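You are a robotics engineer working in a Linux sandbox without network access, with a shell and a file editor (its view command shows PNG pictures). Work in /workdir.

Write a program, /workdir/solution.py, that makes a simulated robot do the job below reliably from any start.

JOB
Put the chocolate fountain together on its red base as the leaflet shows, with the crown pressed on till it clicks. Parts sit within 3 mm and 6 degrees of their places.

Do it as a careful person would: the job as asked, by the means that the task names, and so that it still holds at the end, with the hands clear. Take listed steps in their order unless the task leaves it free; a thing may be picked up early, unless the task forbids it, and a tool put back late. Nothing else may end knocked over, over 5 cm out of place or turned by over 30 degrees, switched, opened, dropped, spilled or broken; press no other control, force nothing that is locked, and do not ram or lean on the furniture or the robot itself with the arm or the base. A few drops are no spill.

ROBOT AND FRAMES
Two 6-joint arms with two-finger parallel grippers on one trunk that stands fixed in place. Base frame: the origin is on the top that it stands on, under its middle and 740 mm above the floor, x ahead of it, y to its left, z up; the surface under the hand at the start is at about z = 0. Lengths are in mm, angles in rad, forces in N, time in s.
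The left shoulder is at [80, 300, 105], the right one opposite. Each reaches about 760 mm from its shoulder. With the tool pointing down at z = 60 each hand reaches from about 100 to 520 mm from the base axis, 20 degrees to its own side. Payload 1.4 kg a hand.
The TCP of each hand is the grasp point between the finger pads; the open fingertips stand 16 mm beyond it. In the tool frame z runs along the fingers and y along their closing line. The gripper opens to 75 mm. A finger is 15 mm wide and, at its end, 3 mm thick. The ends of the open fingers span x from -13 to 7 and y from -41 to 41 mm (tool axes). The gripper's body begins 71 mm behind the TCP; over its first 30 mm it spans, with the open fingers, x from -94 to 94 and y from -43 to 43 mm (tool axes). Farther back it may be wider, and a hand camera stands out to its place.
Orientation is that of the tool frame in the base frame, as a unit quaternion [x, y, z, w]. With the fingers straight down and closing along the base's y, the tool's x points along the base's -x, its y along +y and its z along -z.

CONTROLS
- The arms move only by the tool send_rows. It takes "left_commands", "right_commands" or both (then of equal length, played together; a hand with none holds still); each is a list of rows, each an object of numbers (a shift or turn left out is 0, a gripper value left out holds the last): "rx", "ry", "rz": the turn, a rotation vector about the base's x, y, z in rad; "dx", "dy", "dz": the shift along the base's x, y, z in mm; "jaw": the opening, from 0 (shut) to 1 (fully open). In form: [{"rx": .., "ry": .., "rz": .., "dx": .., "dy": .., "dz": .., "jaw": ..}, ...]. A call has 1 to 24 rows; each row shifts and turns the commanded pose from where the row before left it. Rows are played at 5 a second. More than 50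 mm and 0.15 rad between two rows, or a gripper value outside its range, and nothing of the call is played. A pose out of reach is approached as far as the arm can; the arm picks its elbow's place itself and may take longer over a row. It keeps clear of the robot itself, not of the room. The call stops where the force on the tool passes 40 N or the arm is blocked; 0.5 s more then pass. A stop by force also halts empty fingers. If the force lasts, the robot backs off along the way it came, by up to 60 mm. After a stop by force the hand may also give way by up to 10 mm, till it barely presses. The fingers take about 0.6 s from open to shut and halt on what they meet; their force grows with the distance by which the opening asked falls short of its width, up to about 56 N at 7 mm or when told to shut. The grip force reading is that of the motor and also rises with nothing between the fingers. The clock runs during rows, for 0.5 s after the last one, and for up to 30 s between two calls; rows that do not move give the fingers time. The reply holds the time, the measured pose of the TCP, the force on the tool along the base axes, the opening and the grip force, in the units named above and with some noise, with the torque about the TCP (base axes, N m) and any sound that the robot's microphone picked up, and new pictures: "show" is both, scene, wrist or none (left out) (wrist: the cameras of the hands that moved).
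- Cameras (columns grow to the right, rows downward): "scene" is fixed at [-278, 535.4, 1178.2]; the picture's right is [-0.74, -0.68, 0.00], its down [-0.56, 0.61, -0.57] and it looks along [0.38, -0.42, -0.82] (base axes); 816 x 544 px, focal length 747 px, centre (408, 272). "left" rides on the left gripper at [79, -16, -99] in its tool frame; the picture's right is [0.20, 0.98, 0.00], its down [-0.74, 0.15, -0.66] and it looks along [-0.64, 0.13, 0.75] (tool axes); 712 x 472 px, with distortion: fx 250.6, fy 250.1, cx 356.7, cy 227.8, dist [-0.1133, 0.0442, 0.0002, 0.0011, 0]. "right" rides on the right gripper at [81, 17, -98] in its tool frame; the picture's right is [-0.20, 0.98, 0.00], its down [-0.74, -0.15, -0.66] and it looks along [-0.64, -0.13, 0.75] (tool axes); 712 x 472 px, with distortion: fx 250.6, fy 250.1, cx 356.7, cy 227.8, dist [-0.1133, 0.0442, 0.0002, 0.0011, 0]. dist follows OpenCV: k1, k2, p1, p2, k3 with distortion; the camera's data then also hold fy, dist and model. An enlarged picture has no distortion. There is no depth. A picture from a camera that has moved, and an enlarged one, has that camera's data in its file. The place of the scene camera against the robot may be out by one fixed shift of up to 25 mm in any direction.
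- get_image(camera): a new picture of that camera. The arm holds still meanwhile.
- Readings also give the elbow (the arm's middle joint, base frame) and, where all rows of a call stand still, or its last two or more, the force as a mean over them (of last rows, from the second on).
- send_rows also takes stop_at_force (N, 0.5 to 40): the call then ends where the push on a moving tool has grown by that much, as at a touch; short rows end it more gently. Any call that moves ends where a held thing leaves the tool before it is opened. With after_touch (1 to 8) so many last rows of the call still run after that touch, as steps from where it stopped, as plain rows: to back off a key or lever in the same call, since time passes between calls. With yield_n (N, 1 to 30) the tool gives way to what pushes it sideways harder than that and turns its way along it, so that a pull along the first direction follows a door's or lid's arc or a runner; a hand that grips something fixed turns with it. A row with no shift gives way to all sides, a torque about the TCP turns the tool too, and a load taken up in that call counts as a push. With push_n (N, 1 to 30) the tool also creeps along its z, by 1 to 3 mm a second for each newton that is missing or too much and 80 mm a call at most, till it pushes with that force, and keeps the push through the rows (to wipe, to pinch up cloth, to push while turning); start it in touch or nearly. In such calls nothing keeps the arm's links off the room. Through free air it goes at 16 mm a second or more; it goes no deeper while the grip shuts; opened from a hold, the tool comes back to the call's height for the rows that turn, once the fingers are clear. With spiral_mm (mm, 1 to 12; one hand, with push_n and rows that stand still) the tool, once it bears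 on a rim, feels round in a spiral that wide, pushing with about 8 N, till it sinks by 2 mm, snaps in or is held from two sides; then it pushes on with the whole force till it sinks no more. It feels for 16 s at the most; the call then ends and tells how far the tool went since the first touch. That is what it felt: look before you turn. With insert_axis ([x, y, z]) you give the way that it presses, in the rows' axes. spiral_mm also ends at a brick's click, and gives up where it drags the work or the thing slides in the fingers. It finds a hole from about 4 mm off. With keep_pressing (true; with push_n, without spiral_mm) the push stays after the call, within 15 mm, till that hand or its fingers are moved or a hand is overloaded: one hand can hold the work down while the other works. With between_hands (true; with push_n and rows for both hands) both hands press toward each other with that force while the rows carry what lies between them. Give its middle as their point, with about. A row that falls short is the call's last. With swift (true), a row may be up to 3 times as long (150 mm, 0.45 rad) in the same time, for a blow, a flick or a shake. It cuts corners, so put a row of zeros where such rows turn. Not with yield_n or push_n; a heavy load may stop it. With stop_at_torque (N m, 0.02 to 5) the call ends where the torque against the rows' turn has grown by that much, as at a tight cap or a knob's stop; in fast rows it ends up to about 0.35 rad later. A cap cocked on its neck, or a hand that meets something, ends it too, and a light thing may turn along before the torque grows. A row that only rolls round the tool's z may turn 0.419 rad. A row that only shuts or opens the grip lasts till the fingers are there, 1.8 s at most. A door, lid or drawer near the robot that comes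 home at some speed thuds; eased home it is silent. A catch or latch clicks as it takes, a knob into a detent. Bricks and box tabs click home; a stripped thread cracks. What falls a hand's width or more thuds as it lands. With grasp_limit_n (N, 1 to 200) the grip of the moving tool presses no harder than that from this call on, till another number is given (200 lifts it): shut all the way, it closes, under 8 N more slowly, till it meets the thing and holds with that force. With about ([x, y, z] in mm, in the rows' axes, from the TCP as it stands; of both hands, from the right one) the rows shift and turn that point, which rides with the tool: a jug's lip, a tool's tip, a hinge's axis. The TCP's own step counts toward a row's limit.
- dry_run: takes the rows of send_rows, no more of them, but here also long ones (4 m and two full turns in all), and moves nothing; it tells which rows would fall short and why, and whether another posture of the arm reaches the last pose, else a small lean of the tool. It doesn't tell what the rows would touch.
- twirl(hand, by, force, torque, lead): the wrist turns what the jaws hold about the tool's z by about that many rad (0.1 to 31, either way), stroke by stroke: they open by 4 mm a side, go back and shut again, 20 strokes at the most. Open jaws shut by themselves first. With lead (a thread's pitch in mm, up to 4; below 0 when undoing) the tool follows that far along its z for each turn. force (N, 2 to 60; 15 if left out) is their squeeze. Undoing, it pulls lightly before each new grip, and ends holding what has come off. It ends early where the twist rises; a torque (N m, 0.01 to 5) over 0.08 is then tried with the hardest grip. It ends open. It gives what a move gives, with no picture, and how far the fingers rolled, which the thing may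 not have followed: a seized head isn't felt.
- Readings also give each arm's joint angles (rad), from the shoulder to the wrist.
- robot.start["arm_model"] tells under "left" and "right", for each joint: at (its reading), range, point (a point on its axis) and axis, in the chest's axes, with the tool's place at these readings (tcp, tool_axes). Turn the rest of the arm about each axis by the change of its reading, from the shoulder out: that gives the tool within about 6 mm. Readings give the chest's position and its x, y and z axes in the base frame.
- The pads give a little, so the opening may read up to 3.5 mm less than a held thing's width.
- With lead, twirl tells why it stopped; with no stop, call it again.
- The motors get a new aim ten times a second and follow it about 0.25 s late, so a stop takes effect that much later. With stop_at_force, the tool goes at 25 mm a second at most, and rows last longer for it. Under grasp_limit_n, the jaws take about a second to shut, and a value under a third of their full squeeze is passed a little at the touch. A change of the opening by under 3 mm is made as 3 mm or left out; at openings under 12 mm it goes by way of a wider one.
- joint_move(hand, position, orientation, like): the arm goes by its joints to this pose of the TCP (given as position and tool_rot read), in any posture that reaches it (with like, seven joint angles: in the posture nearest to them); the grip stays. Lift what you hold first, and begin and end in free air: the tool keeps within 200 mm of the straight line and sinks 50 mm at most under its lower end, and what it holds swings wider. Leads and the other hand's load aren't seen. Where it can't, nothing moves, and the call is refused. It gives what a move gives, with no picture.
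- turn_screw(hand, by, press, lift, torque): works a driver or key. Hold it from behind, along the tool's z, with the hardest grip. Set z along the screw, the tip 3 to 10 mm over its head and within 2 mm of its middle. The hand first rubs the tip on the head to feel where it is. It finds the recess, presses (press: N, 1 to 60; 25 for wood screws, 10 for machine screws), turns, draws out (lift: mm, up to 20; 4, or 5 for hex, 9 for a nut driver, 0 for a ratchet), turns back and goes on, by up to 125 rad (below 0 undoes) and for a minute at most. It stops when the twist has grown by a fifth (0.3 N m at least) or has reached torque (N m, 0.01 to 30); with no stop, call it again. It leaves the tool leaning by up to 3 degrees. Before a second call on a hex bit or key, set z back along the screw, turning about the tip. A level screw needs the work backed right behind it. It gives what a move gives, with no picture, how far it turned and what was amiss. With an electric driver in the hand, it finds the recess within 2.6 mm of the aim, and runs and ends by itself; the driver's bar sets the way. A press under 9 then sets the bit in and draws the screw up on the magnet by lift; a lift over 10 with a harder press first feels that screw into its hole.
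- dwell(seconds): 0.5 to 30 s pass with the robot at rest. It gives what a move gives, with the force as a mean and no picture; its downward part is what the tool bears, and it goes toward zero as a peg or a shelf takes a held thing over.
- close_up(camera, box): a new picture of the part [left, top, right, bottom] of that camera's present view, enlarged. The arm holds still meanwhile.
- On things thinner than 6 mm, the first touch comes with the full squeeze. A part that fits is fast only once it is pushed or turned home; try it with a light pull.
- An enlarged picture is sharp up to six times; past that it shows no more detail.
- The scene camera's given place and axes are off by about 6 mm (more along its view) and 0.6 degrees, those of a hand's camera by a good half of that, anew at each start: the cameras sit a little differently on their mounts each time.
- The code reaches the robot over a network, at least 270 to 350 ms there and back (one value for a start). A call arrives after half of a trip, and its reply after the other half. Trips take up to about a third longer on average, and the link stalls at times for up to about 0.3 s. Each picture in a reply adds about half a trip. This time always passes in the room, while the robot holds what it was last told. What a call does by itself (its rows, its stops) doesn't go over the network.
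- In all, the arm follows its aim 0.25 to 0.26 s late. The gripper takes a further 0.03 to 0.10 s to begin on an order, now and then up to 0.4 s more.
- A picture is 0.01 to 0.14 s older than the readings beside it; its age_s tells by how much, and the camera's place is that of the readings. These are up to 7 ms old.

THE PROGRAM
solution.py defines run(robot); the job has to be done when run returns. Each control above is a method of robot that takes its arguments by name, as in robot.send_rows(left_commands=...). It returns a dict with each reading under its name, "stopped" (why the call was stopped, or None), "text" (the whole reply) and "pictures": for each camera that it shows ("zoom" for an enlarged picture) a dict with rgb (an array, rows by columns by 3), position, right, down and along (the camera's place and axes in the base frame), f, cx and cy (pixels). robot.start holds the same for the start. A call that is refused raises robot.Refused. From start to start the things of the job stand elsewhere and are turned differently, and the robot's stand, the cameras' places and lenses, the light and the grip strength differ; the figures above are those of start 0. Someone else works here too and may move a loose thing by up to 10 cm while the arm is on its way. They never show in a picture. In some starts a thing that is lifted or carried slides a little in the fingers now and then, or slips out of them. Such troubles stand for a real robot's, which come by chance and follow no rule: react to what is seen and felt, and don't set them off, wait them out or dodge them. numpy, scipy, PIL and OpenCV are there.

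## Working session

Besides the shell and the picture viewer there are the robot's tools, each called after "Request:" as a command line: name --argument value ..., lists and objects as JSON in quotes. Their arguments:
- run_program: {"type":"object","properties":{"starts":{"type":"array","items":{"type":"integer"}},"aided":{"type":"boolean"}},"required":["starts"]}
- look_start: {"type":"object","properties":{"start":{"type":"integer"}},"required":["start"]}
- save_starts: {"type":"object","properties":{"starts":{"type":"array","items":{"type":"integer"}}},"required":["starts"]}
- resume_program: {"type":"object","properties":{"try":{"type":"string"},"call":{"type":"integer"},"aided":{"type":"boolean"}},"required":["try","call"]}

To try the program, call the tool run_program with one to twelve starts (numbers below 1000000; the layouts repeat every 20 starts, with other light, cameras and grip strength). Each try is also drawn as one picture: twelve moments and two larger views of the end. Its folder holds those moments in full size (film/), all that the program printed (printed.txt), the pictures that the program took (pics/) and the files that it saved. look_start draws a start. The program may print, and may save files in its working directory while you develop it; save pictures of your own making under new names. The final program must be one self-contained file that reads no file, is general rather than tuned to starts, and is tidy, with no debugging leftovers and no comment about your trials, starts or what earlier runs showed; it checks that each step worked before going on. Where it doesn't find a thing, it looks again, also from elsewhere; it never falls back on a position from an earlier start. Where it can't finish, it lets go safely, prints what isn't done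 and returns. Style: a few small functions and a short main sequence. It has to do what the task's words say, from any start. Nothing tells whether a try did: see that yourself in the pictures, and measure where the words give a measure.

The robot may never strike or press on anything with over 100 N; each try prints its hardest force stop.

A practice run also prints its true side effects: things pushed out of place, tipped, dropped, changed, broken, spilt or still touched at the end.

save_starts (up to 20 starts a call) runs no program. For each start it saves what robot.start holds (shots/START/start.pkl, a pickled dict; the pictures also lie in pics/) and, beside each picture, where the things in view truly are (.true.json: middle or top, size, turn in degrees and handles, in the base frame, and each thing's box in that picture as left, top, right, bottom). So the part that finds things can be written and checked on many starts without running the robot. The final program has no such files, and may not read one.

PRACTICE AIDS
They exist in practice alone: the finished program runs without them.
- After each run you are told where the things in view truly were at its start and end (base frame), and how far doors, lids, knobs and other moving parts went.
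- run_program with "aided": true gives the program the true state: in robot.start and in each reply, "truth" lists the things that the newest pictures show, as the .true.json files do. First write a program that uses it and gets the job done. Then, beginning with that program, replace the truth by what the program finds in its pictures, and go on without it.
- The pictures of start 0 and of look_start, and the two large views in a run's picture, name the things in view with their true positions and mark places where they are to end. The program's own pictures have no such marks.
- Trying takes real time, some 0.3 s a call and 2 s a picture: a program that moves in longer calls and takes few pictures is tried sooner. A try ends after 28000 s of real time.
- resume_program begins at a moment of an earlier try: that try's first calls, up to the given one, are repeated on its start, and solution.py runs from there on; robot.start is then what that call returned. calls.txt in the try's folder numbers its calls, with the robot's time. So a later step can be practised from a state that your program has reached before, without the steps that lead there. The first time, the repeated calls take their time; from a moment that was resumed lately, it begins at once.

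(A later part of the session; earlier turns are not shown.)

Request:
run_program --starts '[1122,1140,1142,1144,1145,1147,1148,1153,1155,1156,1157,1158]'

```text
start 1122: the program ran to its end; ended at 1238 s after 800 calls; force stops 0; side effects: none; picture: runs/046_start1122/film.png
truly, at the start (base frame, mm): red fountain base middle [290.0, 200.0, 54.0], turned -90.0 degrees; steel fountain basin middle [332.0, 430.0, 24.0], turned -173.0 degrees; white spiral auger middle [375.0, -40.0, 88.0], turned 180.0 degrees; cream fountain tower middle [375.0, 37.0, 100.0], turned -180.0 degrees; large steel tier middle [260.0, -153.0, 22.0], turned -180.0 degrees; red spacer sleeve middle [375.0, -115.0, 20.0], turned -180.0 degrees; middle steel tier middle [258.0, 0.0, 22.0], turned -180.0 degrees; red spacer sleeve middle [375.0, -188.0, 20.0], turned 180.0 degrees; small steel tier middle [368.0, 596.0, 22.0], turned -173.0 degrees; cream fountain crown middle [253.0, 582.0, 20.0], turned -173.0 degrees; fountain leaflet middle [583.0, 175.0, 133.0], turned -90.0 degrees; brown basin tray middle [325.0, 490.0, 7.0], turned -173.0 degrees; brown tower tray middle [300.0, -75.0, 12.0], turned -180.0 degrees
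truly, at the end (base frame, mm): red fountain base middle [290.0, 200.0, 54.0], turned -90.0 degrees; steel fountain basin middle [290.0, 201.0, 89.0], turned 169.0 degrees; cream fountain tower middle [290.0, 200.0, 169.0], turned -157.0 degrees; large steel tier middle [291.0, 200.0, 138.0], turned 173.0 degrees; middle steel tier middle [291.0, 201.0, 184.0], turned -147.0 degrees; small steel tier middle [291.0, 200.0, 230.0], turned 130.0 degrees; cream fountain crown middle [290.0, 200.0, 264.0], turned 112.0 degrees; brown basin tray middle [325.0, 490.0, 7.0], turned -173.0 degrees
the tower has slid too far in the fingers
The fountain is put together.

start 1140: the program ran to its end; ended at 1527 s after 985 calls; force stops 0; side effects: none; picture: runs/046_start1140/film.png
truly, at the start (base frame, mm): red fountain base middle [290.0, -50.0, 54.0], turned -90.0 degrees; steel fountain basin middle [303.0, 179.0, 24.0], turned 179.0 degrees; white spiral auger middle [375.0, -290.0, 88.0], turned 180.0 degrees; cream fountain tower middle [375.0, -213.0, 100.0], turned -180.0 degrees; large steel tier middle [260.0, -403.0, 22.0], turned -180.0 degrees; red spacer sleeve middle [375.0, -365.0, 20.0], turned -180.0 degrees; middle steel tier middle [258.0, -250.0, 22.0], turned -180.0 degrees; red spacer sleeve middle [375.0, -438.0, 20.0], turned 180.0 degrees; small steel tier middle [360.0, 338.0, 22.0], turned 179.0 degrees; cream fountain crown middle [245.0, 340.0, 20.0], turned 179.0 degrees; brown tower tray middle [300.0, -325.0, 12.0], turned -180.0 degrees; brown basin tray middle [304.0, 239.0, 7.0], turned 179.0 degrees; fountain leaflet middle [565.0, 46.0, 133.0], turned -88.0 degrees
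truly, at the end (base frame, mm): red fountain base middle [290.0, -50.0, 54.0], turned -90.0 degrees; steel fountain basin middle [290.0, -50.0, 89.0], turned 150.0 degrees; cream fountain tower middle [291.0, -50.0, 169.0], turned 180.0 degrees; large steel tier middle [292.0, -51.0, 138.0], turned -156.0 degrees; middle steel tier middle [292.0, -51.0, 184.0], turned -107.0 degrees; small steel tier middle [292.0, -51.0, 230.0], turned 86.0 degrees; cream fountain crown middle [291.0, -50.0, 264.0], turned 73.0 degrees; brown tower tray middle [301.0, -325.0, 12.0], turned 180.0 degrees; brown basin tray middle [304.0, 239.0, 7.0], turned 179.0 degrees
The fountain is put together.

start 1142: the program ran to its end; ended at 1216 s after 772 calls; force stops 0; side effects: none; picture: runs/046_start1142/film.png
truly, at the start (base frame, mm): red fountain base middle [290.0, 200.0, 54.0], turned -90.0 degrees; steel fountain basin middle [332.0, 430.0, 24.0], turned -173.0 degrees; white spiral auger middle [375.0, -40.0, 88.0], turned 180.0 degrees; cream fountain tower middle [375.0, 37.0, 100.0], turned -180.0 degrees; large steel tier middle [260.0, -153.0, 22.0], turned -180.0 degrees; red spacer sleeve middle [375.0, -115.0, 20.0], turned -180.0 degrees; middle steel tier middle [258.0, 0.0, 22.0], turned -180.0 degrees; red spacer sleeve middle [375.0, -188.0, 20.0], turned 180.0 degrees; small steel tier middle [368.0, 596.0, 22.0], turned -173.0 degrees; cream fountain crown middle [253.0, 582.0, 20.0], turned -173.0 degrees; fountain leaflet middle [583.0, 175.0, 133.0], turned -90.0 degrees; brown basin tray middle [325.0, 490.0, 7.0], turned -173.0 degrees; brown tower tray middle [300.0, -75.0, 12.0], turned -180.0 degrees
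truly, at the end (base frame, mm): red fountain base middle [290.0, 200.0, 54.0], turned -90.0 degrees; steel fountain basin middle [290.0, 201.0, 89.0], turned 169.0 degrees; cream fountain tower middle [289.0, 201.0, 169.0], turned 139.0 degrees; large steel tier middle [289.0, 201.0, 138.0], turned 174.0 degrees; middle steel tier middle [289.0, 202.0, 184.0], turned -147.0 degrees; small steel tier middle [289.0, 202.0, 230.0], turned 130.0 degrees; cream fountain crown middle [289.0, 201.0, 264.0], turned 110.0 degrees; brown basin tray middle [325.0, 490.0, 7.0], turned -173.0 degrees
The fountain is put together.

start 1144: the program ran to its end; ended at 1146 s after 762 calls; force stops 0; side effects: none; picture: runs/046_start1144/film.png
truly, at the start (base frame, mm): red fountain base middle [290.0, -50.0, 54.0], turned -90.0 degrees; steel fountain basin middle [329.0, 193.0, 24.0], turned -173.0 degrees; white spiral auger middle [375.0, -290.0, 88.0], turned 180.0 degrees; cream fountain tower middle [375.0, -213.0, 100.0], turned -180.0 degrees; large steel tier middle [260.0, -403.0, 22.0], turned -180.0 degrees; red spacer sleeve middle [375.0, -365.0, 20.0], turned -180.0 degrees; middle steel tier middle [258.0, -250.0, 22.0], turned -180.0 degrees; red spacer sleeve middle [375.0, -438.0, 20.0], turned 180.0 degrees; small steel tier middle [364.0, 359.0, 22.0], turned -173.0 degrees; cream fountain crown middle [249.0, 345.0, 20.0], turned -173.0 degrees; brown basin tray middle [322.0, 253.0, 7.0], turned -173.0 degrees; brown tower tray middle [300.0, -325.0, 12.0], turned -180.0 degrees; fountain leaflet middle [586.0, -42.0, 133.0], turned -93.0 degrees
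truly, at the end (base frame, mm): red fountain base middle [290.0, -50.0, 54.0], turned -90.0 degrees; steel fountain basin middle [290.0, -51.0, 89.0], turned 154.0 degrees; cream fountain tower middle [290.0, -51.0, 169.0], turned -178.0 degrees; large steel tier middle [290.0, -51.0, 138.0], turned -157.0 degrees; middle steel tier middle [291.0, -51.0, 184.0], turned 178.0 degrees; small steel tier middle [290.0, -51.0, 230.0], turned 92.0 degrees; cream fountain crown middle [290.0, -51.0, 264.0], turned 91.0 degrees; brown tower tray middle [300.0, -325.0, 12.0], turned 180.0 degrees; brown basin tray middle [322.0, 253.0, 7.0], turned -173.0 degrees
The fountain is put together.

start 1145: the program ran to its end; ended at 1237 s after 794 calls; force stops 0; side effects: none; picture: runs/046_start1145/film.png
truly, at the start (base frame, mm): red fountain base middle [290.0, 150.0, 54.0], turned -90.0 degrees; steel fountain basin middle [300.0, 365.0, 24.0], turned 180.0 degrees; white spiral auger middle [375.0, -90.0, 88.0], turned 180.0 degrees; cream fountain tower middle [375.0, -13.0, 100.0], turned -180.0 degrees; large steel tier middle [260.0, -203.0, 22.0], turned -180.0 degrees; red spacer sleeve middle [375.0, -165.0, 20.0], turned -180.0 degrees; middle steel tier middle [258.0, -50.0, 22.0], turned -180.0 degrees; red spacer sleeve middle [375.0, -238.0, 20.0], turned 180.0 degrees; small steel tier middle [355.0, 525.0, 22.0], turned -180.0 degrees; cream fountain crown middle [240.0, 525.0, 20.0], turned 180.0 degrees; brown basin tray middle [300.0, 425.0, 7.0], turned -180.0 degrees; fountain leaflet middle [558.0, 132.0, 133.0], turned -90.0 degrees; brown tower tray middle [300.0, -125.0, 12.0], turned -180.0 degrees
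truly, at the end (base frame, mm): red spacer sleeve middle [291.0, 150.0, 216.0], turned -157.0 degrees; middle steel tier middle [292.0, 149.0, 184.0], turned -163.0 degrees; small steel tier middle [292.0, 149.0, 230.0], turned 110.0 degrees; cream fountain crown middle [291.0, 149.0, 264.0], turned 96.0 degrees; brown basin tray middle [300.0, 425.0, 7.0], turned -180.0 degrees; brown tower tray middle [300.0, -125.0, 12.0], turned -180.0 degrees
The fountain is put together.

start 1147: the program ran to its end; ended at 1207 s after 797 calls; force stops 0; side effects: none; picture: runs/046_start1147/film.png
truly, at the start (base frame, mm): red fountain base middle [290.0, 150.0, 54.0], turned -90.0 degrees; steel fountain basin middle [307.0, 397.0, 24.0], turned 178.0 degrees; white spiral auger middle [375.0, -90.0, 88.0], turned 180.0 degrees; cream fountain tower middle [375.0, -13.0, 100.0], turned -180.0 degrees; large steel tier middle [260.0, -203.0, 22.0], turned -180.0 degrees; red spacer sleeve middle [375.0, -165.0, 20.0], turned -180.0 degrees; middle steel tier middle [258.0, -50.0, 22.0], turned -180.0 degrees; red spacer sleeve middle [375.0, -238.0, 20.0], turned 180.0 degrees; small steel tier middle [369.0, 554.0, 22.0], turned 178.0 degrees; cream fountain crown middle [254.0, 559.0, 20.0], turned 178.0 degrees; fountain leaflet middle [583.0, 219.0, 133.0], turned -88.0 degrees; brown basin tray middle [309.0, 457.0, 7.0], turned 178.0 degrees; brown tower tray middle [300.0, -125.0, 12.0], turned -180.0 degrees
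truly, at the end (base frame, mm): red fountain base middle [290.0, 150.0, 54.0], turned -90.0 degrees; steel fountain basin middle [290.0, 151.0, 89.0], turned 112.0 degrees; white spiral auger middle [290.0, 150.0, 173.0], turned -150.0 degrees; cream fountain tower middle [290.0, 150.0, 169.0], turned 121.0 degrees; large steel tier middle [291.0, 150.0, 138.0], turned -102.0 degrees; middle steel tier middle [291.0, 151.0, 184.0], turned -172.0 degrees; small steel tier middle [291.0, 150.0, 230.0], turned 102.0 degrees; cream fountain crown middle [290.0, 150.0, 264.0], turned 90.0 degrees; brown basin tray middle [309.0, 457.0, 7.0], turned 178.0 degrees; brown tower tray middle [300.0, -125.0, 12.0], turned -180.0 degrees; fountain leaflet middle [583.0, 219.0, 133.0], turned -88.0 degrees
The fountain is put together.

start 1148: the program ran to its end; ended at 1144 s after 740 calls; force stops 0; side effects: none; picture: runs/046_start1148/film.png
truly, at the start (base frame, mm): red fountain base middle [290.0, 100.0, 54.0], turned -90.0 degrees; steel fountain basin middle [318.0, 333.0, 24.0], turned -176.0 degrees; white spiral auger middle [375.0, -140.0, 88.0], turned 180.0 degrees; cream fountain tower middle [375.0, -63.0, 100.0], turned -180.0 degrees; large steel tier middle [260.0, -253.0, 22.0], turned -180.0 degrees; red spacer sleeve middle [375.0, -215.0, 20.0], turned -180.0 degrees; middle steel tier middle [258.0, -100.0, 22.0], turned -180.0 degrees; red spacer sleeve middle [375.0, -288.0, 20.0], turned 180.0 degrees; small steel tier middle [362.0, 496.0, 22.0], turned -176.0 degrees; cream fountain crown middle [248.0, 489.0, 20.0], turned -176.0 degrees; brown basin tray middle [314.0, 393.0, 7.0], turned -176.0 degrees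; brown tower tray middle [300.0, -175.0, 12.0], turned -180.0 degrees; fountain leaflet middle [563.0, 124.0, 133.0], turned -91.0 degrees
truly, at the end (base frame, mm): red fountain base middle [290.0, 100.0, 54.0], turned -90.0 degrees; steel fountain basin middle [290.0, 99.0, 89.0], turned 126.0 degrees; cream fountain tower middle [289.0, 100.0, 169.0], turned -167.0 degrees; large steel tier middle [290.0, 101.0, 138.0], turned -174.0 degrees; middle steel tier middle [289.0, 100.0, 184.0], turned -165.0 degrees; small steel tier middle [290.0, 100.0, 230.0], turned 99.0 degrees; cream fountain crown middle [289.0, 100.0, 264.0], turned 97.0 degrees; brown basin tray middle [314.0, 393.0, 7.0], turned -176.0 degrees; brown tower tray middle [300.0, -175.0, 12.0], turned 180.0 degrees
The fountain is put together.

start 1153: the program ran to its end; ended at 1231 s after 825 calls; force stops 0; side effects: none; picture: runs/046_start1153/film.png
truly, at the start (base frame, mm): red fountain base middle [290.0, 200.0, 54.0], turned -90.0 degrees; steel fountain basin middle [337.0, 452.0, 24.0], turned -171.0 degrees; white spiral auger middle [375.0, -40.0, 88.0], turned 180.0 degrees; cream fountain tower middle [375.0, 37.0, 100.0], turned -180.0 degrees; large steel tier middle [260.0, -153.0, 22.0], turned -180.0 degrees; red spacer sleeve middle [375.0, -115.0, 20.0], turned -180.0 degrees; middle steel tier middle [258.0, 0.0, 22.0], turned -180.0 degrees; red spacer sleeve middle [375.0, -188.0, 20.0], turned 180.0 degrees; small steel tier middle [366.0, 619.0, 22.0], turned -171.0 degrees; cream fountain crown middle [253.0, 601.0, 20.0], turned -171.0 degrees; fountain leaflet middle [586.0, 154.0, 133.0], turned -90.0 degrees; brown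 basin tray middle [328.0, 511.0, 7.0], turned -171.0 degrees; brown tower tray middle [300.0, -75.0, 12.0], turned -180.0 degrees
truly, at the end (base frame, mm): red fountain base middle [290.0, 200.0, 54.0], turned -90.0 degrees; steel fountain basin middle [290.0, 199.0, 89.0], turned 106.0 degrees; cream fountain tower middle [291.0, 199.0, 169.0], turned 138.0 degrees; large steel tier middle [291.0, 198.0, 138.0], turned 173.0 degrees; middle steel tier middle [291.0, 199.0, 184.0], turned -177.0 degrees; small steel tier middle [291.0, 199.0, 230.0], turned 101.0 degrees; cream fountain crown middle [291.0, 199.0, 264.0], turned 108.0 degrees; brown basin tray middle [328.0, 511.0, 7.0], turned -171.0 degrees
The fountain is put together.

start 1155: the program ran to its end; ended at 1254 s after 785 calls; force stops 0; side effects: none; picture: runs/046_start1155/film.png
truly, at the start (base frame, mm): red fountain base middle [290.0, 100.0, 54.0], turned -90.0 degrees; steel fountain basin middle [300.0, 315.0, 24.0], turned 180.0 degrees; white spiral auger middle [375.0, -140.0, 88.0], turned 180.0 degrees; cream fountain tower middle [375.0, -63.0, 100.0], turned -180.0 degrees; large steel tier middle [260.0, -253.0, 22.0], turned -180.0 degrees; red spacer sleeve middle [375.0, -215.0, 20.0], turned -180.0 degrees; middle steel tier middle [258.0, -100.0, 22.0], turned -180.0 degrees; red spacer sleeve middle [375.0, -288.0, 20.0], turned 180.0 degrees; small steel tier middle [355.0, 475.0, 22.0], turned -180.0 degrees; cream fountain crown middle [240.0, 475.0, 20.0], turned 180.0 degrees; brown basin tray middle [300.0, 375.0, 7.0], turned -180.0 degrees; fountain leaflet middle [572.0, 191.0, 133.0], turned -96.0 degrees; brown tower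 tray middle [300.0, -175.0, 12.0], turned -180.0 degrees; folded red t-shirt middle [492.0, -356.0, -215.0], turned -91.0 degrees
truly, at the end (base frame, mm): red fountain base middle [290.0, 100.0, 54.0], turned -90.0 degrees; steel fountain basin middle [289.0, 100.0, 89.0], turned 84.0 degrees; cream fountain tower middle [289.0, 100.0, 169.0], turned 129.0 degrees; large steel tier middle [289.0, 100.0, 138.0], turned 165.0 degrees; middle steel tier middle [290.0, 100.0, 184.0], turned -176.0 degrees; small steel tier middle [289.0, 99.0, 230.0], turned 94.0 degrees; cream fountain crown middle [289.0, 100.0, 264.0], turned 111.0 degrees; brown basin tray middle [300.0, 375.0, 7.0], turned 180.0 degrees; brown tower tray middle [300.0, -175.0, 12.0], turned 180.0 degrees; fountain leaflet middle [572.0, 191.0, 133.0], turned -96.0 degrees
The fountain is put together.

start 1156: the program ran to its end; ended at 1172 s after 755 calls; force stops 0; side effects: none; picture: runs/046_start1156/film.png
truly, at the start (base frame, mm): red fountain base middle [290.0, -50.0, 54.0], turned -90.0 degrees; steel fountain basin middle [318.0, 195.0, 24.0], turned -178.0 degrees; white spiral auger middle [375.0, -290.0, 88.0], turned 180.0 degrees; cream fountain tower middle [375.0, -213.0, 100.0], turned -180.0 degrees; large steel tier middle [260.0, -403.0, 22.0], turned -180.0 degrees; red spacer sleeve middle [375.0, -365.0, 20.0], turned -180.0 degrees; middle steel tier middle [258.0, -250.0, 22.0], turned -180.0 degrees; red spacer sleeve middle [375.0, -438.0, 20.0], turned 180.0 degrees; small steel tier middle [367.0, 357.0, 22.0], turned -178.0 degrees; cream fountain crown middle [252.0, 353.0, 20.0], turned -178.0 degrees; brown basin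 tray middle [316.0, 255.0, 7.0], turned -178.0 degrees; brown tower tray middle [300.0, -325.0, 12.0], turned -180.0 degrees; fountain leaflet middle [571.0, -70.0, 133.0], turned -93.0 degrees
truly, at the end (base frame, mm): steel fountain basin middle [291.0, -50.0, 89.0], turned 137.0 degrees; cream fountain tower middle [291.0, -50.0, 169.0], turned -177.0 degrees; middle steel tier middle [292.0, -49.0, 184.0], turned -107.0 degrees; small steel tier middle [291.0, -49.0, 230.0], turned 83.0 degrees; cream fountain crown middle [291.0, -50.0, 264.0], turned 69.0 degrees; brown tower tray middle [300.0, -325.0, 12.0], turned 180.0 degrees; brown basin tray middle [316.0, 255.0, 7.0], turned -178.0 degrees
The fountain is put together.

start 1157: the program ran to its end; ended at 1207 s after 777 calls; force stops 0; side effects: none; picture: runs/046_start1157/film.png
truly, at the start (base frame, mm): red fountain base middle [290.0, 150.0, 54.0], turned -90.0 degrees; steel fountain basin middle [301.0, 428.0, 24.0], turned -180.0 degrees; white spiral auger middle [375.0, -90.0, 88.0], turned 180.0 degrees; cream fountain tower middle [375.0, -13.0, 100.0], turned -180.0 degrees; large steel tier middle [260.0, -203.0, 22.0], turned -180.0 degrees; red spacer sleeve middle [375.0, -165.0, 20.0], turned -180.0 degrees; middle steel tier middle [258.0, -50.0, 22.0], turned -180.0 degrees; red spacer sleeve middle [375.0, -238.0, 20.0], turned 180.0 degrees; small steel tier middle [355.0, 589.0, 22.0], turned -180.0 degrees; cream fountain crown middle [240.0, 588.0, 20.0], turned -180.0 degrees; fountain leaflet middle [579.0, 197.0, 133.0], turned -83.0 degrees; brown tower tray middle [300.0, -125.0, 12.0], turned -180.0 degrees; brown basin tray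 middle [301.0, 488.0, 7.0], turned -180.0 degrees
truly, at the end (base frame, mm): red fountain base middle [290.0, 150.0, 54.0], turned -90.0 degrees; steel fountain basin middle [290.0, 149.0, 89.0], turned 141.0 degrees; cream fountain tower middle [291.0, 149.0, 169.0], turned 175.0 degrees; large steel tier middle [291.0, 149.0, 138.0], turned -145.0 degrees; middle steel tier middle [292.0, 150.0, 184.0], turned -163.0 degrees; small steel tier middle [292.0, 150.0, 230.0], turned 104.0 degrees; cream fountain crown middle [291.0, 149.0, 264.0], turned 91.0 degrees; brown basin tray middle [301.0, 488.0, 7.0], turned -180.0 degrees; brown tower tray middle [300.0, -125.0, 12.0], turned -180.0 degrees
The fountain is put together.

start 1158: the program ran to its end; ended at 1244 s after 805 calls; force stops 0; side effects: none; picture: runs/046_start1158/film.png
truly, at the start (base frame, mm): red fountain base middle [290.0, 150.0, 54.0], turned -90.0 degrees; steel fountain basin middle [307.0, 372.0, 24.0], turned 180.0 degrees; white spiral auger middle [375.0, -90.0, 88.0], turned 180.0 degrees; cream fountain tower middle [375.0, -13.0, 100.0], turned -180.0 degrees; large steel tier middle [260.0, -203.0, 22.0], turned -180.0 degrees; red spacer sleeve middle [375.0, -165.0, 20.0], turned -180.0 degrees; middle steel tier middle [258.0, -50.0, 22.0], turned -180.0 degrees; red spacer sleeve middle [375.0, -238.0, 20.0], turned 180.0 degrees; small steel tier middle [362.0, 532.0, 22.0], turned 180.0 degrees; cream fountain crown middle [247.0, 532.0, 20.0], turned 180.0 degrees; brown basin tray middle [307.0, 432.0, 7.0], turned 180.0 degrees; fountain leaflet middle [591.0, 207.0, 133.0], turned -94.0 degrees; brown tower tray middle [300.0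, -125.0, 12.0], turned -180.0 degrees
truly, at the end (base frame, mm): red fountain base middle [290.0, 150.0, 54.0], turned -90.0 degrees; steel fountain basin middle [290.0, 149.0, 89.0], turned 74.0 degrees; cream fountain tower middle [290.0, 150.0, 169.0], turned 122.0 degrees; large steel tier middle [290.0, 149.0, 138.0], turned -102.0 degrees; middle steel tier middle [291.0, 150.0, 184.0], turned 179.0 degrees; small steel tier middle [291.0, 150.0, 230.0], turned 107.0 degrees; cream fountain crown middle [290.0, 150.0, 264.0], turned 95.0 degrees; brown basin tray middle [307.0, 432.0, 7.0], turned 180.0 degrees; brown tower tray middle [300.0, -125.0, 12.0], turned -180.0 degrees
The fountain is put together.
```

```bash
cd /workdir; md5sum solution.py dev/sol.py runs/046_start1158/solution.py; cd runs; python3 - <<'E'
import glob
from PIL import Image, ImageDraw
runs=sorted(glob.glob('046_start*'))
W,H=330,220
im=Image.new('RGB',(4*W,6*H))
num=lambda p:int(p.split('/')[-1].split('_')[0])
for k,r in enumerate(runs):
    a=Image.open(sorted(glob.glob(r+'/film/*.png'))[-1]).convert('RGB').resize((W,H))
    b=Image.open(sorted(glob.glob(r+'/pics/*zoom.png'),key=num)[-2]).convert('RGB').rotate(180).resize((W,H))
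    x,y=(k%2)*2*W,(k//2)*H
    im.paste(a,(x,y)); im.paste(b,(x+W,y)); ImageDraw.Draw(im).text((x+4,y+4),r[-4:],fill=(255,0,0))
im.save('/workdir/dev/ends_046.png')
for r in ('046_start1140','046_start1122','046_start1144'):
    print(r,' '.join(p.split('/')[-1][:-4].replace('_zoom','z').replace('_left','L').replace('_right','R') for p in sorted(glob.glob(r+'/pics/*.png'),key=num)))
E
```

```text
179049c4960fa41452b4fcdb7579e385  solution.py
179049c4960fa41452b4fcdb7579e385  dev/sol.py
179049c4960fa41452b4fcdb7579e385  runs/046_start1158/solution.py
046_start1140 000_scene 000L 000R 007z 012z 019L 020z 022z 023z 024z 029L 031z 033z 041R 042z 043z 045z 050R 051z 053z 061L 062z 067L 072L 080R 085R 089R 097L 101L 106L 112L 117L 124R 128R 133R 139R 144R 153L 158z 163z 167z 173z 185R 186z 187z 190z 198z 199z 202z 203z 213z 214z 225z 226z 233L 237L 244R 245z 249R 256L 260L 264L 271R 275R 279R 285L 290L 294L 300L 304L 310R 315R 319R 324R 329R 335R 338z 342z 347z 352z 363L 364z 366z 370z 377z 378z 390z 391z 398z 399z 405L 410L 416R 417z 422R 425z 429z 433z 439z 451L 452z 453z 457z 469z 470z 482z 483z 484z 494z 495z 511z 512z 513z 519z 520z 528R 532z 536z 545z 550z 562L 563z 564z 567z 574z 575z 584z 585z 609z 610z 623R 626z 630z 634z 644z 651L 652z 653z 656z 661z 662z 677z 678z 701z 702z 709R 713z 717z 729z 736z 743L 744z 745z 746z 753z 754z 757z 758z 773z 774z 797z 798z 811R 814z 820z 825z 835z 842L 843z 844z 845z 850z 851z 864z 865z 886z 887z 894L 897z 901z 912z 918z 926R 927z 928z 931z 937z 938z 950z 951z 964z 965z 974L 978z 981z 987z 995z 1004R 1005z 1006z 1007z 1012z 1013z 1017z 1018z 1028z 1029z 1042z 1043z
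046_start1122 000_scene 000L 000R 007z 012z 019L 020z 022z 023z 024z 025z 026z 032L 033z 034z 035z 044R 045z 055L 059z 063z 068z 073z 083R 084z 085z 089z 098z 099z 114z 115z 127z 128z 136R 140z 143z 149z 156z 166L 167z 168z 173z 178z 179z 191z 192z 203z 204z 214L 218z 221z 228z 234z 253L 256z 260z 264z 270z 281R 282z 283z 288z 301z 303z 306z 307z 318z 319z 320z 330z 331z 336z 337z 348z 349z 356z 357z 368L 372z 375z 380z 387z 396R 397z 398z 402z 409z 410z 421z 422z 446z 447z 458L 461z 464z 473z 479z 487R 488z 489z 490z 495z 496z 507z 508z 529z 530z 539L 542z 546z 550z 557z 566R 567z 568z 571z 578z 579z 589z 590z 607z 608z 618L 621z 624z 631z 638z 648R 649z 650z 653z 658z 659z 669z 670z 689z 690z 700L 703z 706z 713z 721z 730R 731z 732z 736z 743z 744z 760z 761z 774z 775z 785L 788z 791z 796z 805z 814R 815z 816z 820z 826z 827z 838z 839z 853z 854z
046_start1144 000_scene 000L 000R 007z 012z 019L 020z 022z 023z 028L 029z 031z 039R 040z 041z 043z 044z 045z 054L 058z 061z 066z 073z 085R 086z 087z 091z 099z 100z 113z 114z 125z 126z 135R 140z 144z 152z 159z 173L 174z 175z 179z 187z 188z 200z 201z 213z 214z 224R 227z 232z 239z 247z 260L 261z 262z 265z 277z 278z 287z 288z 289z 301z 302z 313z 314z 321z 322z 330R 333z 336z 342z 347z 354L 355z 357z 361z 368z 369z 379z 380z 400z 401z 413R 417z 420z 432z 442z 450L 451z 452z 456z 461z 462z 473z 474z 497z 498z 505R 509z 513z 522z 528z 538L 539z 540z 544z 550z 551z 552z 553z 564z 565z 584z 585z 598R 601z 604z 608z 617z 624L 625z 626z 631z 636z 637z 648z 649z 670z 671z 680L 683z 686z 690z 697z 705R 706z 707z 708z 714z 715z 725z 726z 737z 738z 747L 750z 753z 759z 767z 774R 775z 776z 779z 784z 785z 788z 789z 799z 800z 813z 814z
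```

View /workdir/dev/ends_046.png

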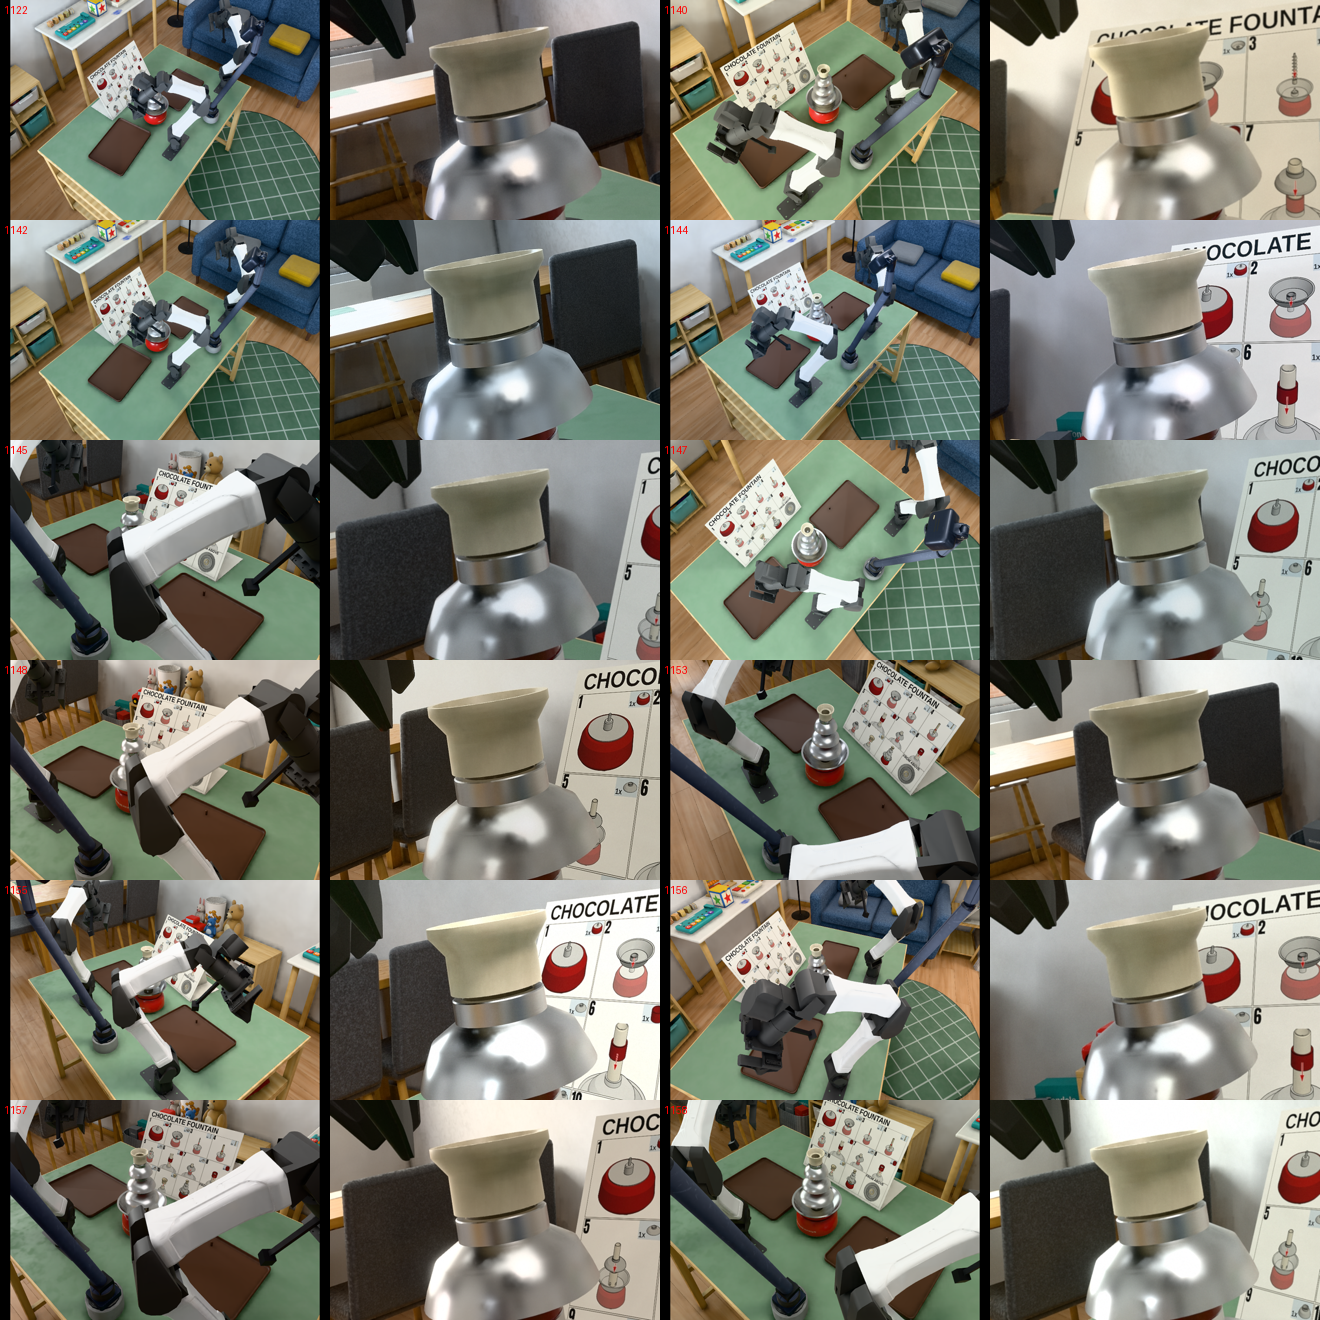

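```bash
cd /workdir/runs; python3 - <<'E'
from PIL import Image, ImageDraw
names=[('1140',n) for n in ('041_right','050_right','062_zoom','245_zoom','416_right','417_zoom')]+[('1122',n) for n in ('221_zoom','228_zoom','234_zoom','253_left','260_zoom','264_zoom')]
W,H=474,314
im=Image.new('RGB',(3*W,4*H))
for k,(s,n) in enumerate(names):
    x,y=(k%3)*W,(k//3)*H
    im.paste(Image.open(f'046_start{s}/pics/{n}.png').convert('RGB').rotate(180).resize((W,H)),(x,y)); ImageDraw.Draw(im).text((x+4,y+4),s+' '+n,fill=(255,0,255))
im.save('/workdir/dev/m_1140.png')
E
```

```text
(no output)
```

View /workdir/dev/m_1140.png

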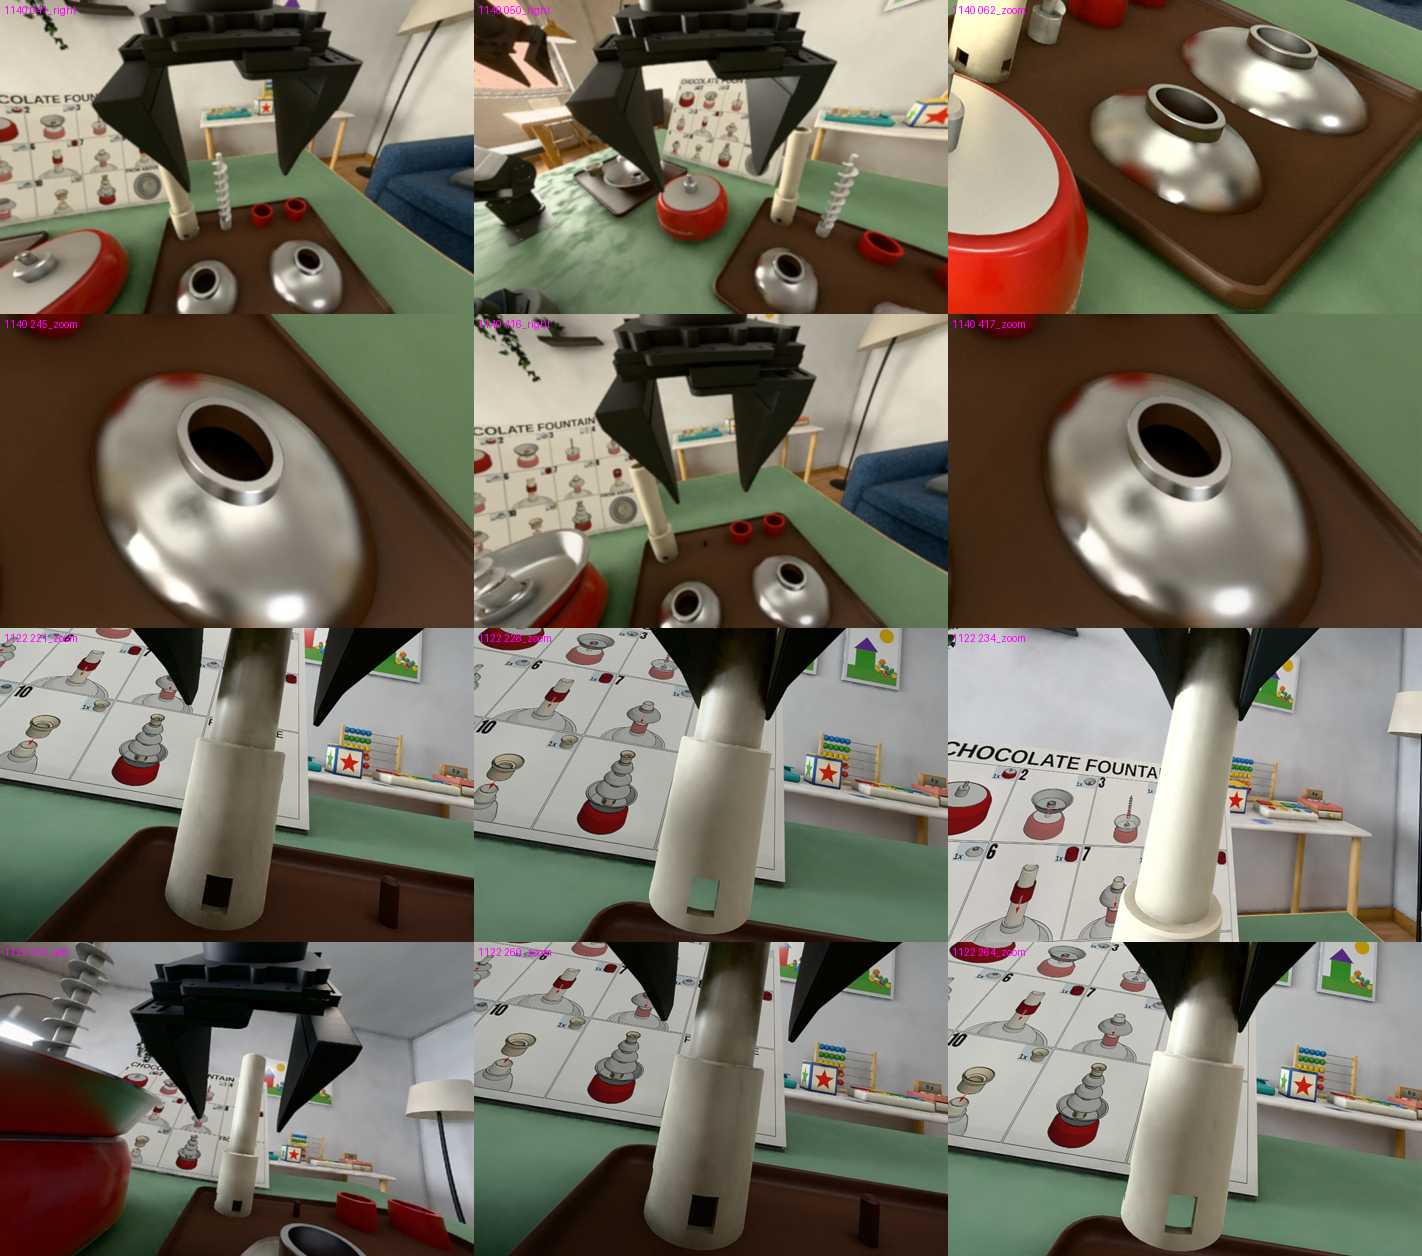

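```bash
cd /workdir; head -20 solution.py; echo ...; grep -nE "#" solution.py | cut -c1-150; echo; grep -nEi "open\(|pickle|truth|debug|trial[s ]|start [0-9]|TODO|sleep" solution.py | cut -c1-150; md5sum solution.py runs/046_start1158/solution.py; ls
```

```text
"""Put the chocolate fountain together on its red base, in the leaflet's order.

Every part is round, so it is found and followed by fitting its outline in the hand cameras' pictures.
One Kalman filter holds the parts' poses together with the arms' and cameras' errors.
Lengths are in mm, angles in rad, poses are 4 x 4 matrices, twists are (shift, turn).
"""
from collections import namedtuple
from contextlib import suppress
from itertools import product

import cv2
import numpy as np
from scipy.spatial import ConvexHull
from scipy.spatial.distance import cdist
from scipy.spatial.transform import Rotation

DEG = np.pi / 180
UP = np.array([0.0, 0.0, 1.0])
TRAY_FLOOR = 5.0
FAR_SIDE = 455.0  # to spare the leaflet, the hands go beyond this only to fetch a part
...
20:FAR_SIDE = 455.0  # to spare the leaflet, the hands go beyond this only to fetch a part
21:WORK_AREA = np.array([[120.0, -600.0], [500.0, 740.0]])  # where parts are sought: all that the hands can reach
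32:# ---------------------------------------------------------------- geometry
106:# ---------------------------------------------------------------- shapes
269:# ---------------------------------------------------------------- pictures
491:# ---------------------------------------------------------------- arms
494:STIFFNESS = np.array([2e5, 2e5, 2e5, 1e4, 1e4, 1e4])  # N mm per rad
495:UNSEEN_FLEX = 0.2  # the give that the readings don't show, as a share of the give that they do
678:# ---------------------------------------------------------------- what is where
953:# ---------------------------------------------------------------- planning
957:# The gripper's body, its camera, and the camera's line of sight to the fingertips.
1156:# ---------------------------------------------------------------- the job
1158:# grip: height of the fingertips above the part's foot. standoff: (back, up) from where the hand comes in.
1159:# hover, seat: heights of the foot on the carrier before lowering and at home.
1160:# gates: where each narrow fit begins, as the foot's height on the carrier and the entering edge's on the part.
1163:# Offsets (forward, aside) from the axis at which an entry is tried in turn.
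1166:# Bearing, reach, height and dip from which a hand looks over the table.

405:    """A few likely twists of the pose T, from random trials drawn ever closer round the best ones."""
414:        trials = np.resize(guesses, (count, 6)) + random.normal(size=(count, 6)) @ root.T
415:        trials[:len(guesses)] = guesses
416:        score = view.likeness(shape, nudged(T, trials), outline, 4 if blur > 8 else 2 if blur > 2.5 else 1)
417:        score -= 0.002 * ((trials @ prior) * trials).sum(1)
418:        guesses, blur = trials[np.argsort(-score)[:12]], min(blur * 0.55, 15) if blur < 60 else blur * 0.4
179049c4960fa41452b4fcdb7579e385  solution.py
179049c4960fa41452b4fcdb7579e385  runs/046_start1158/solution.py
dev
mont.py
pics
runs
shots
solution.py
start0
```

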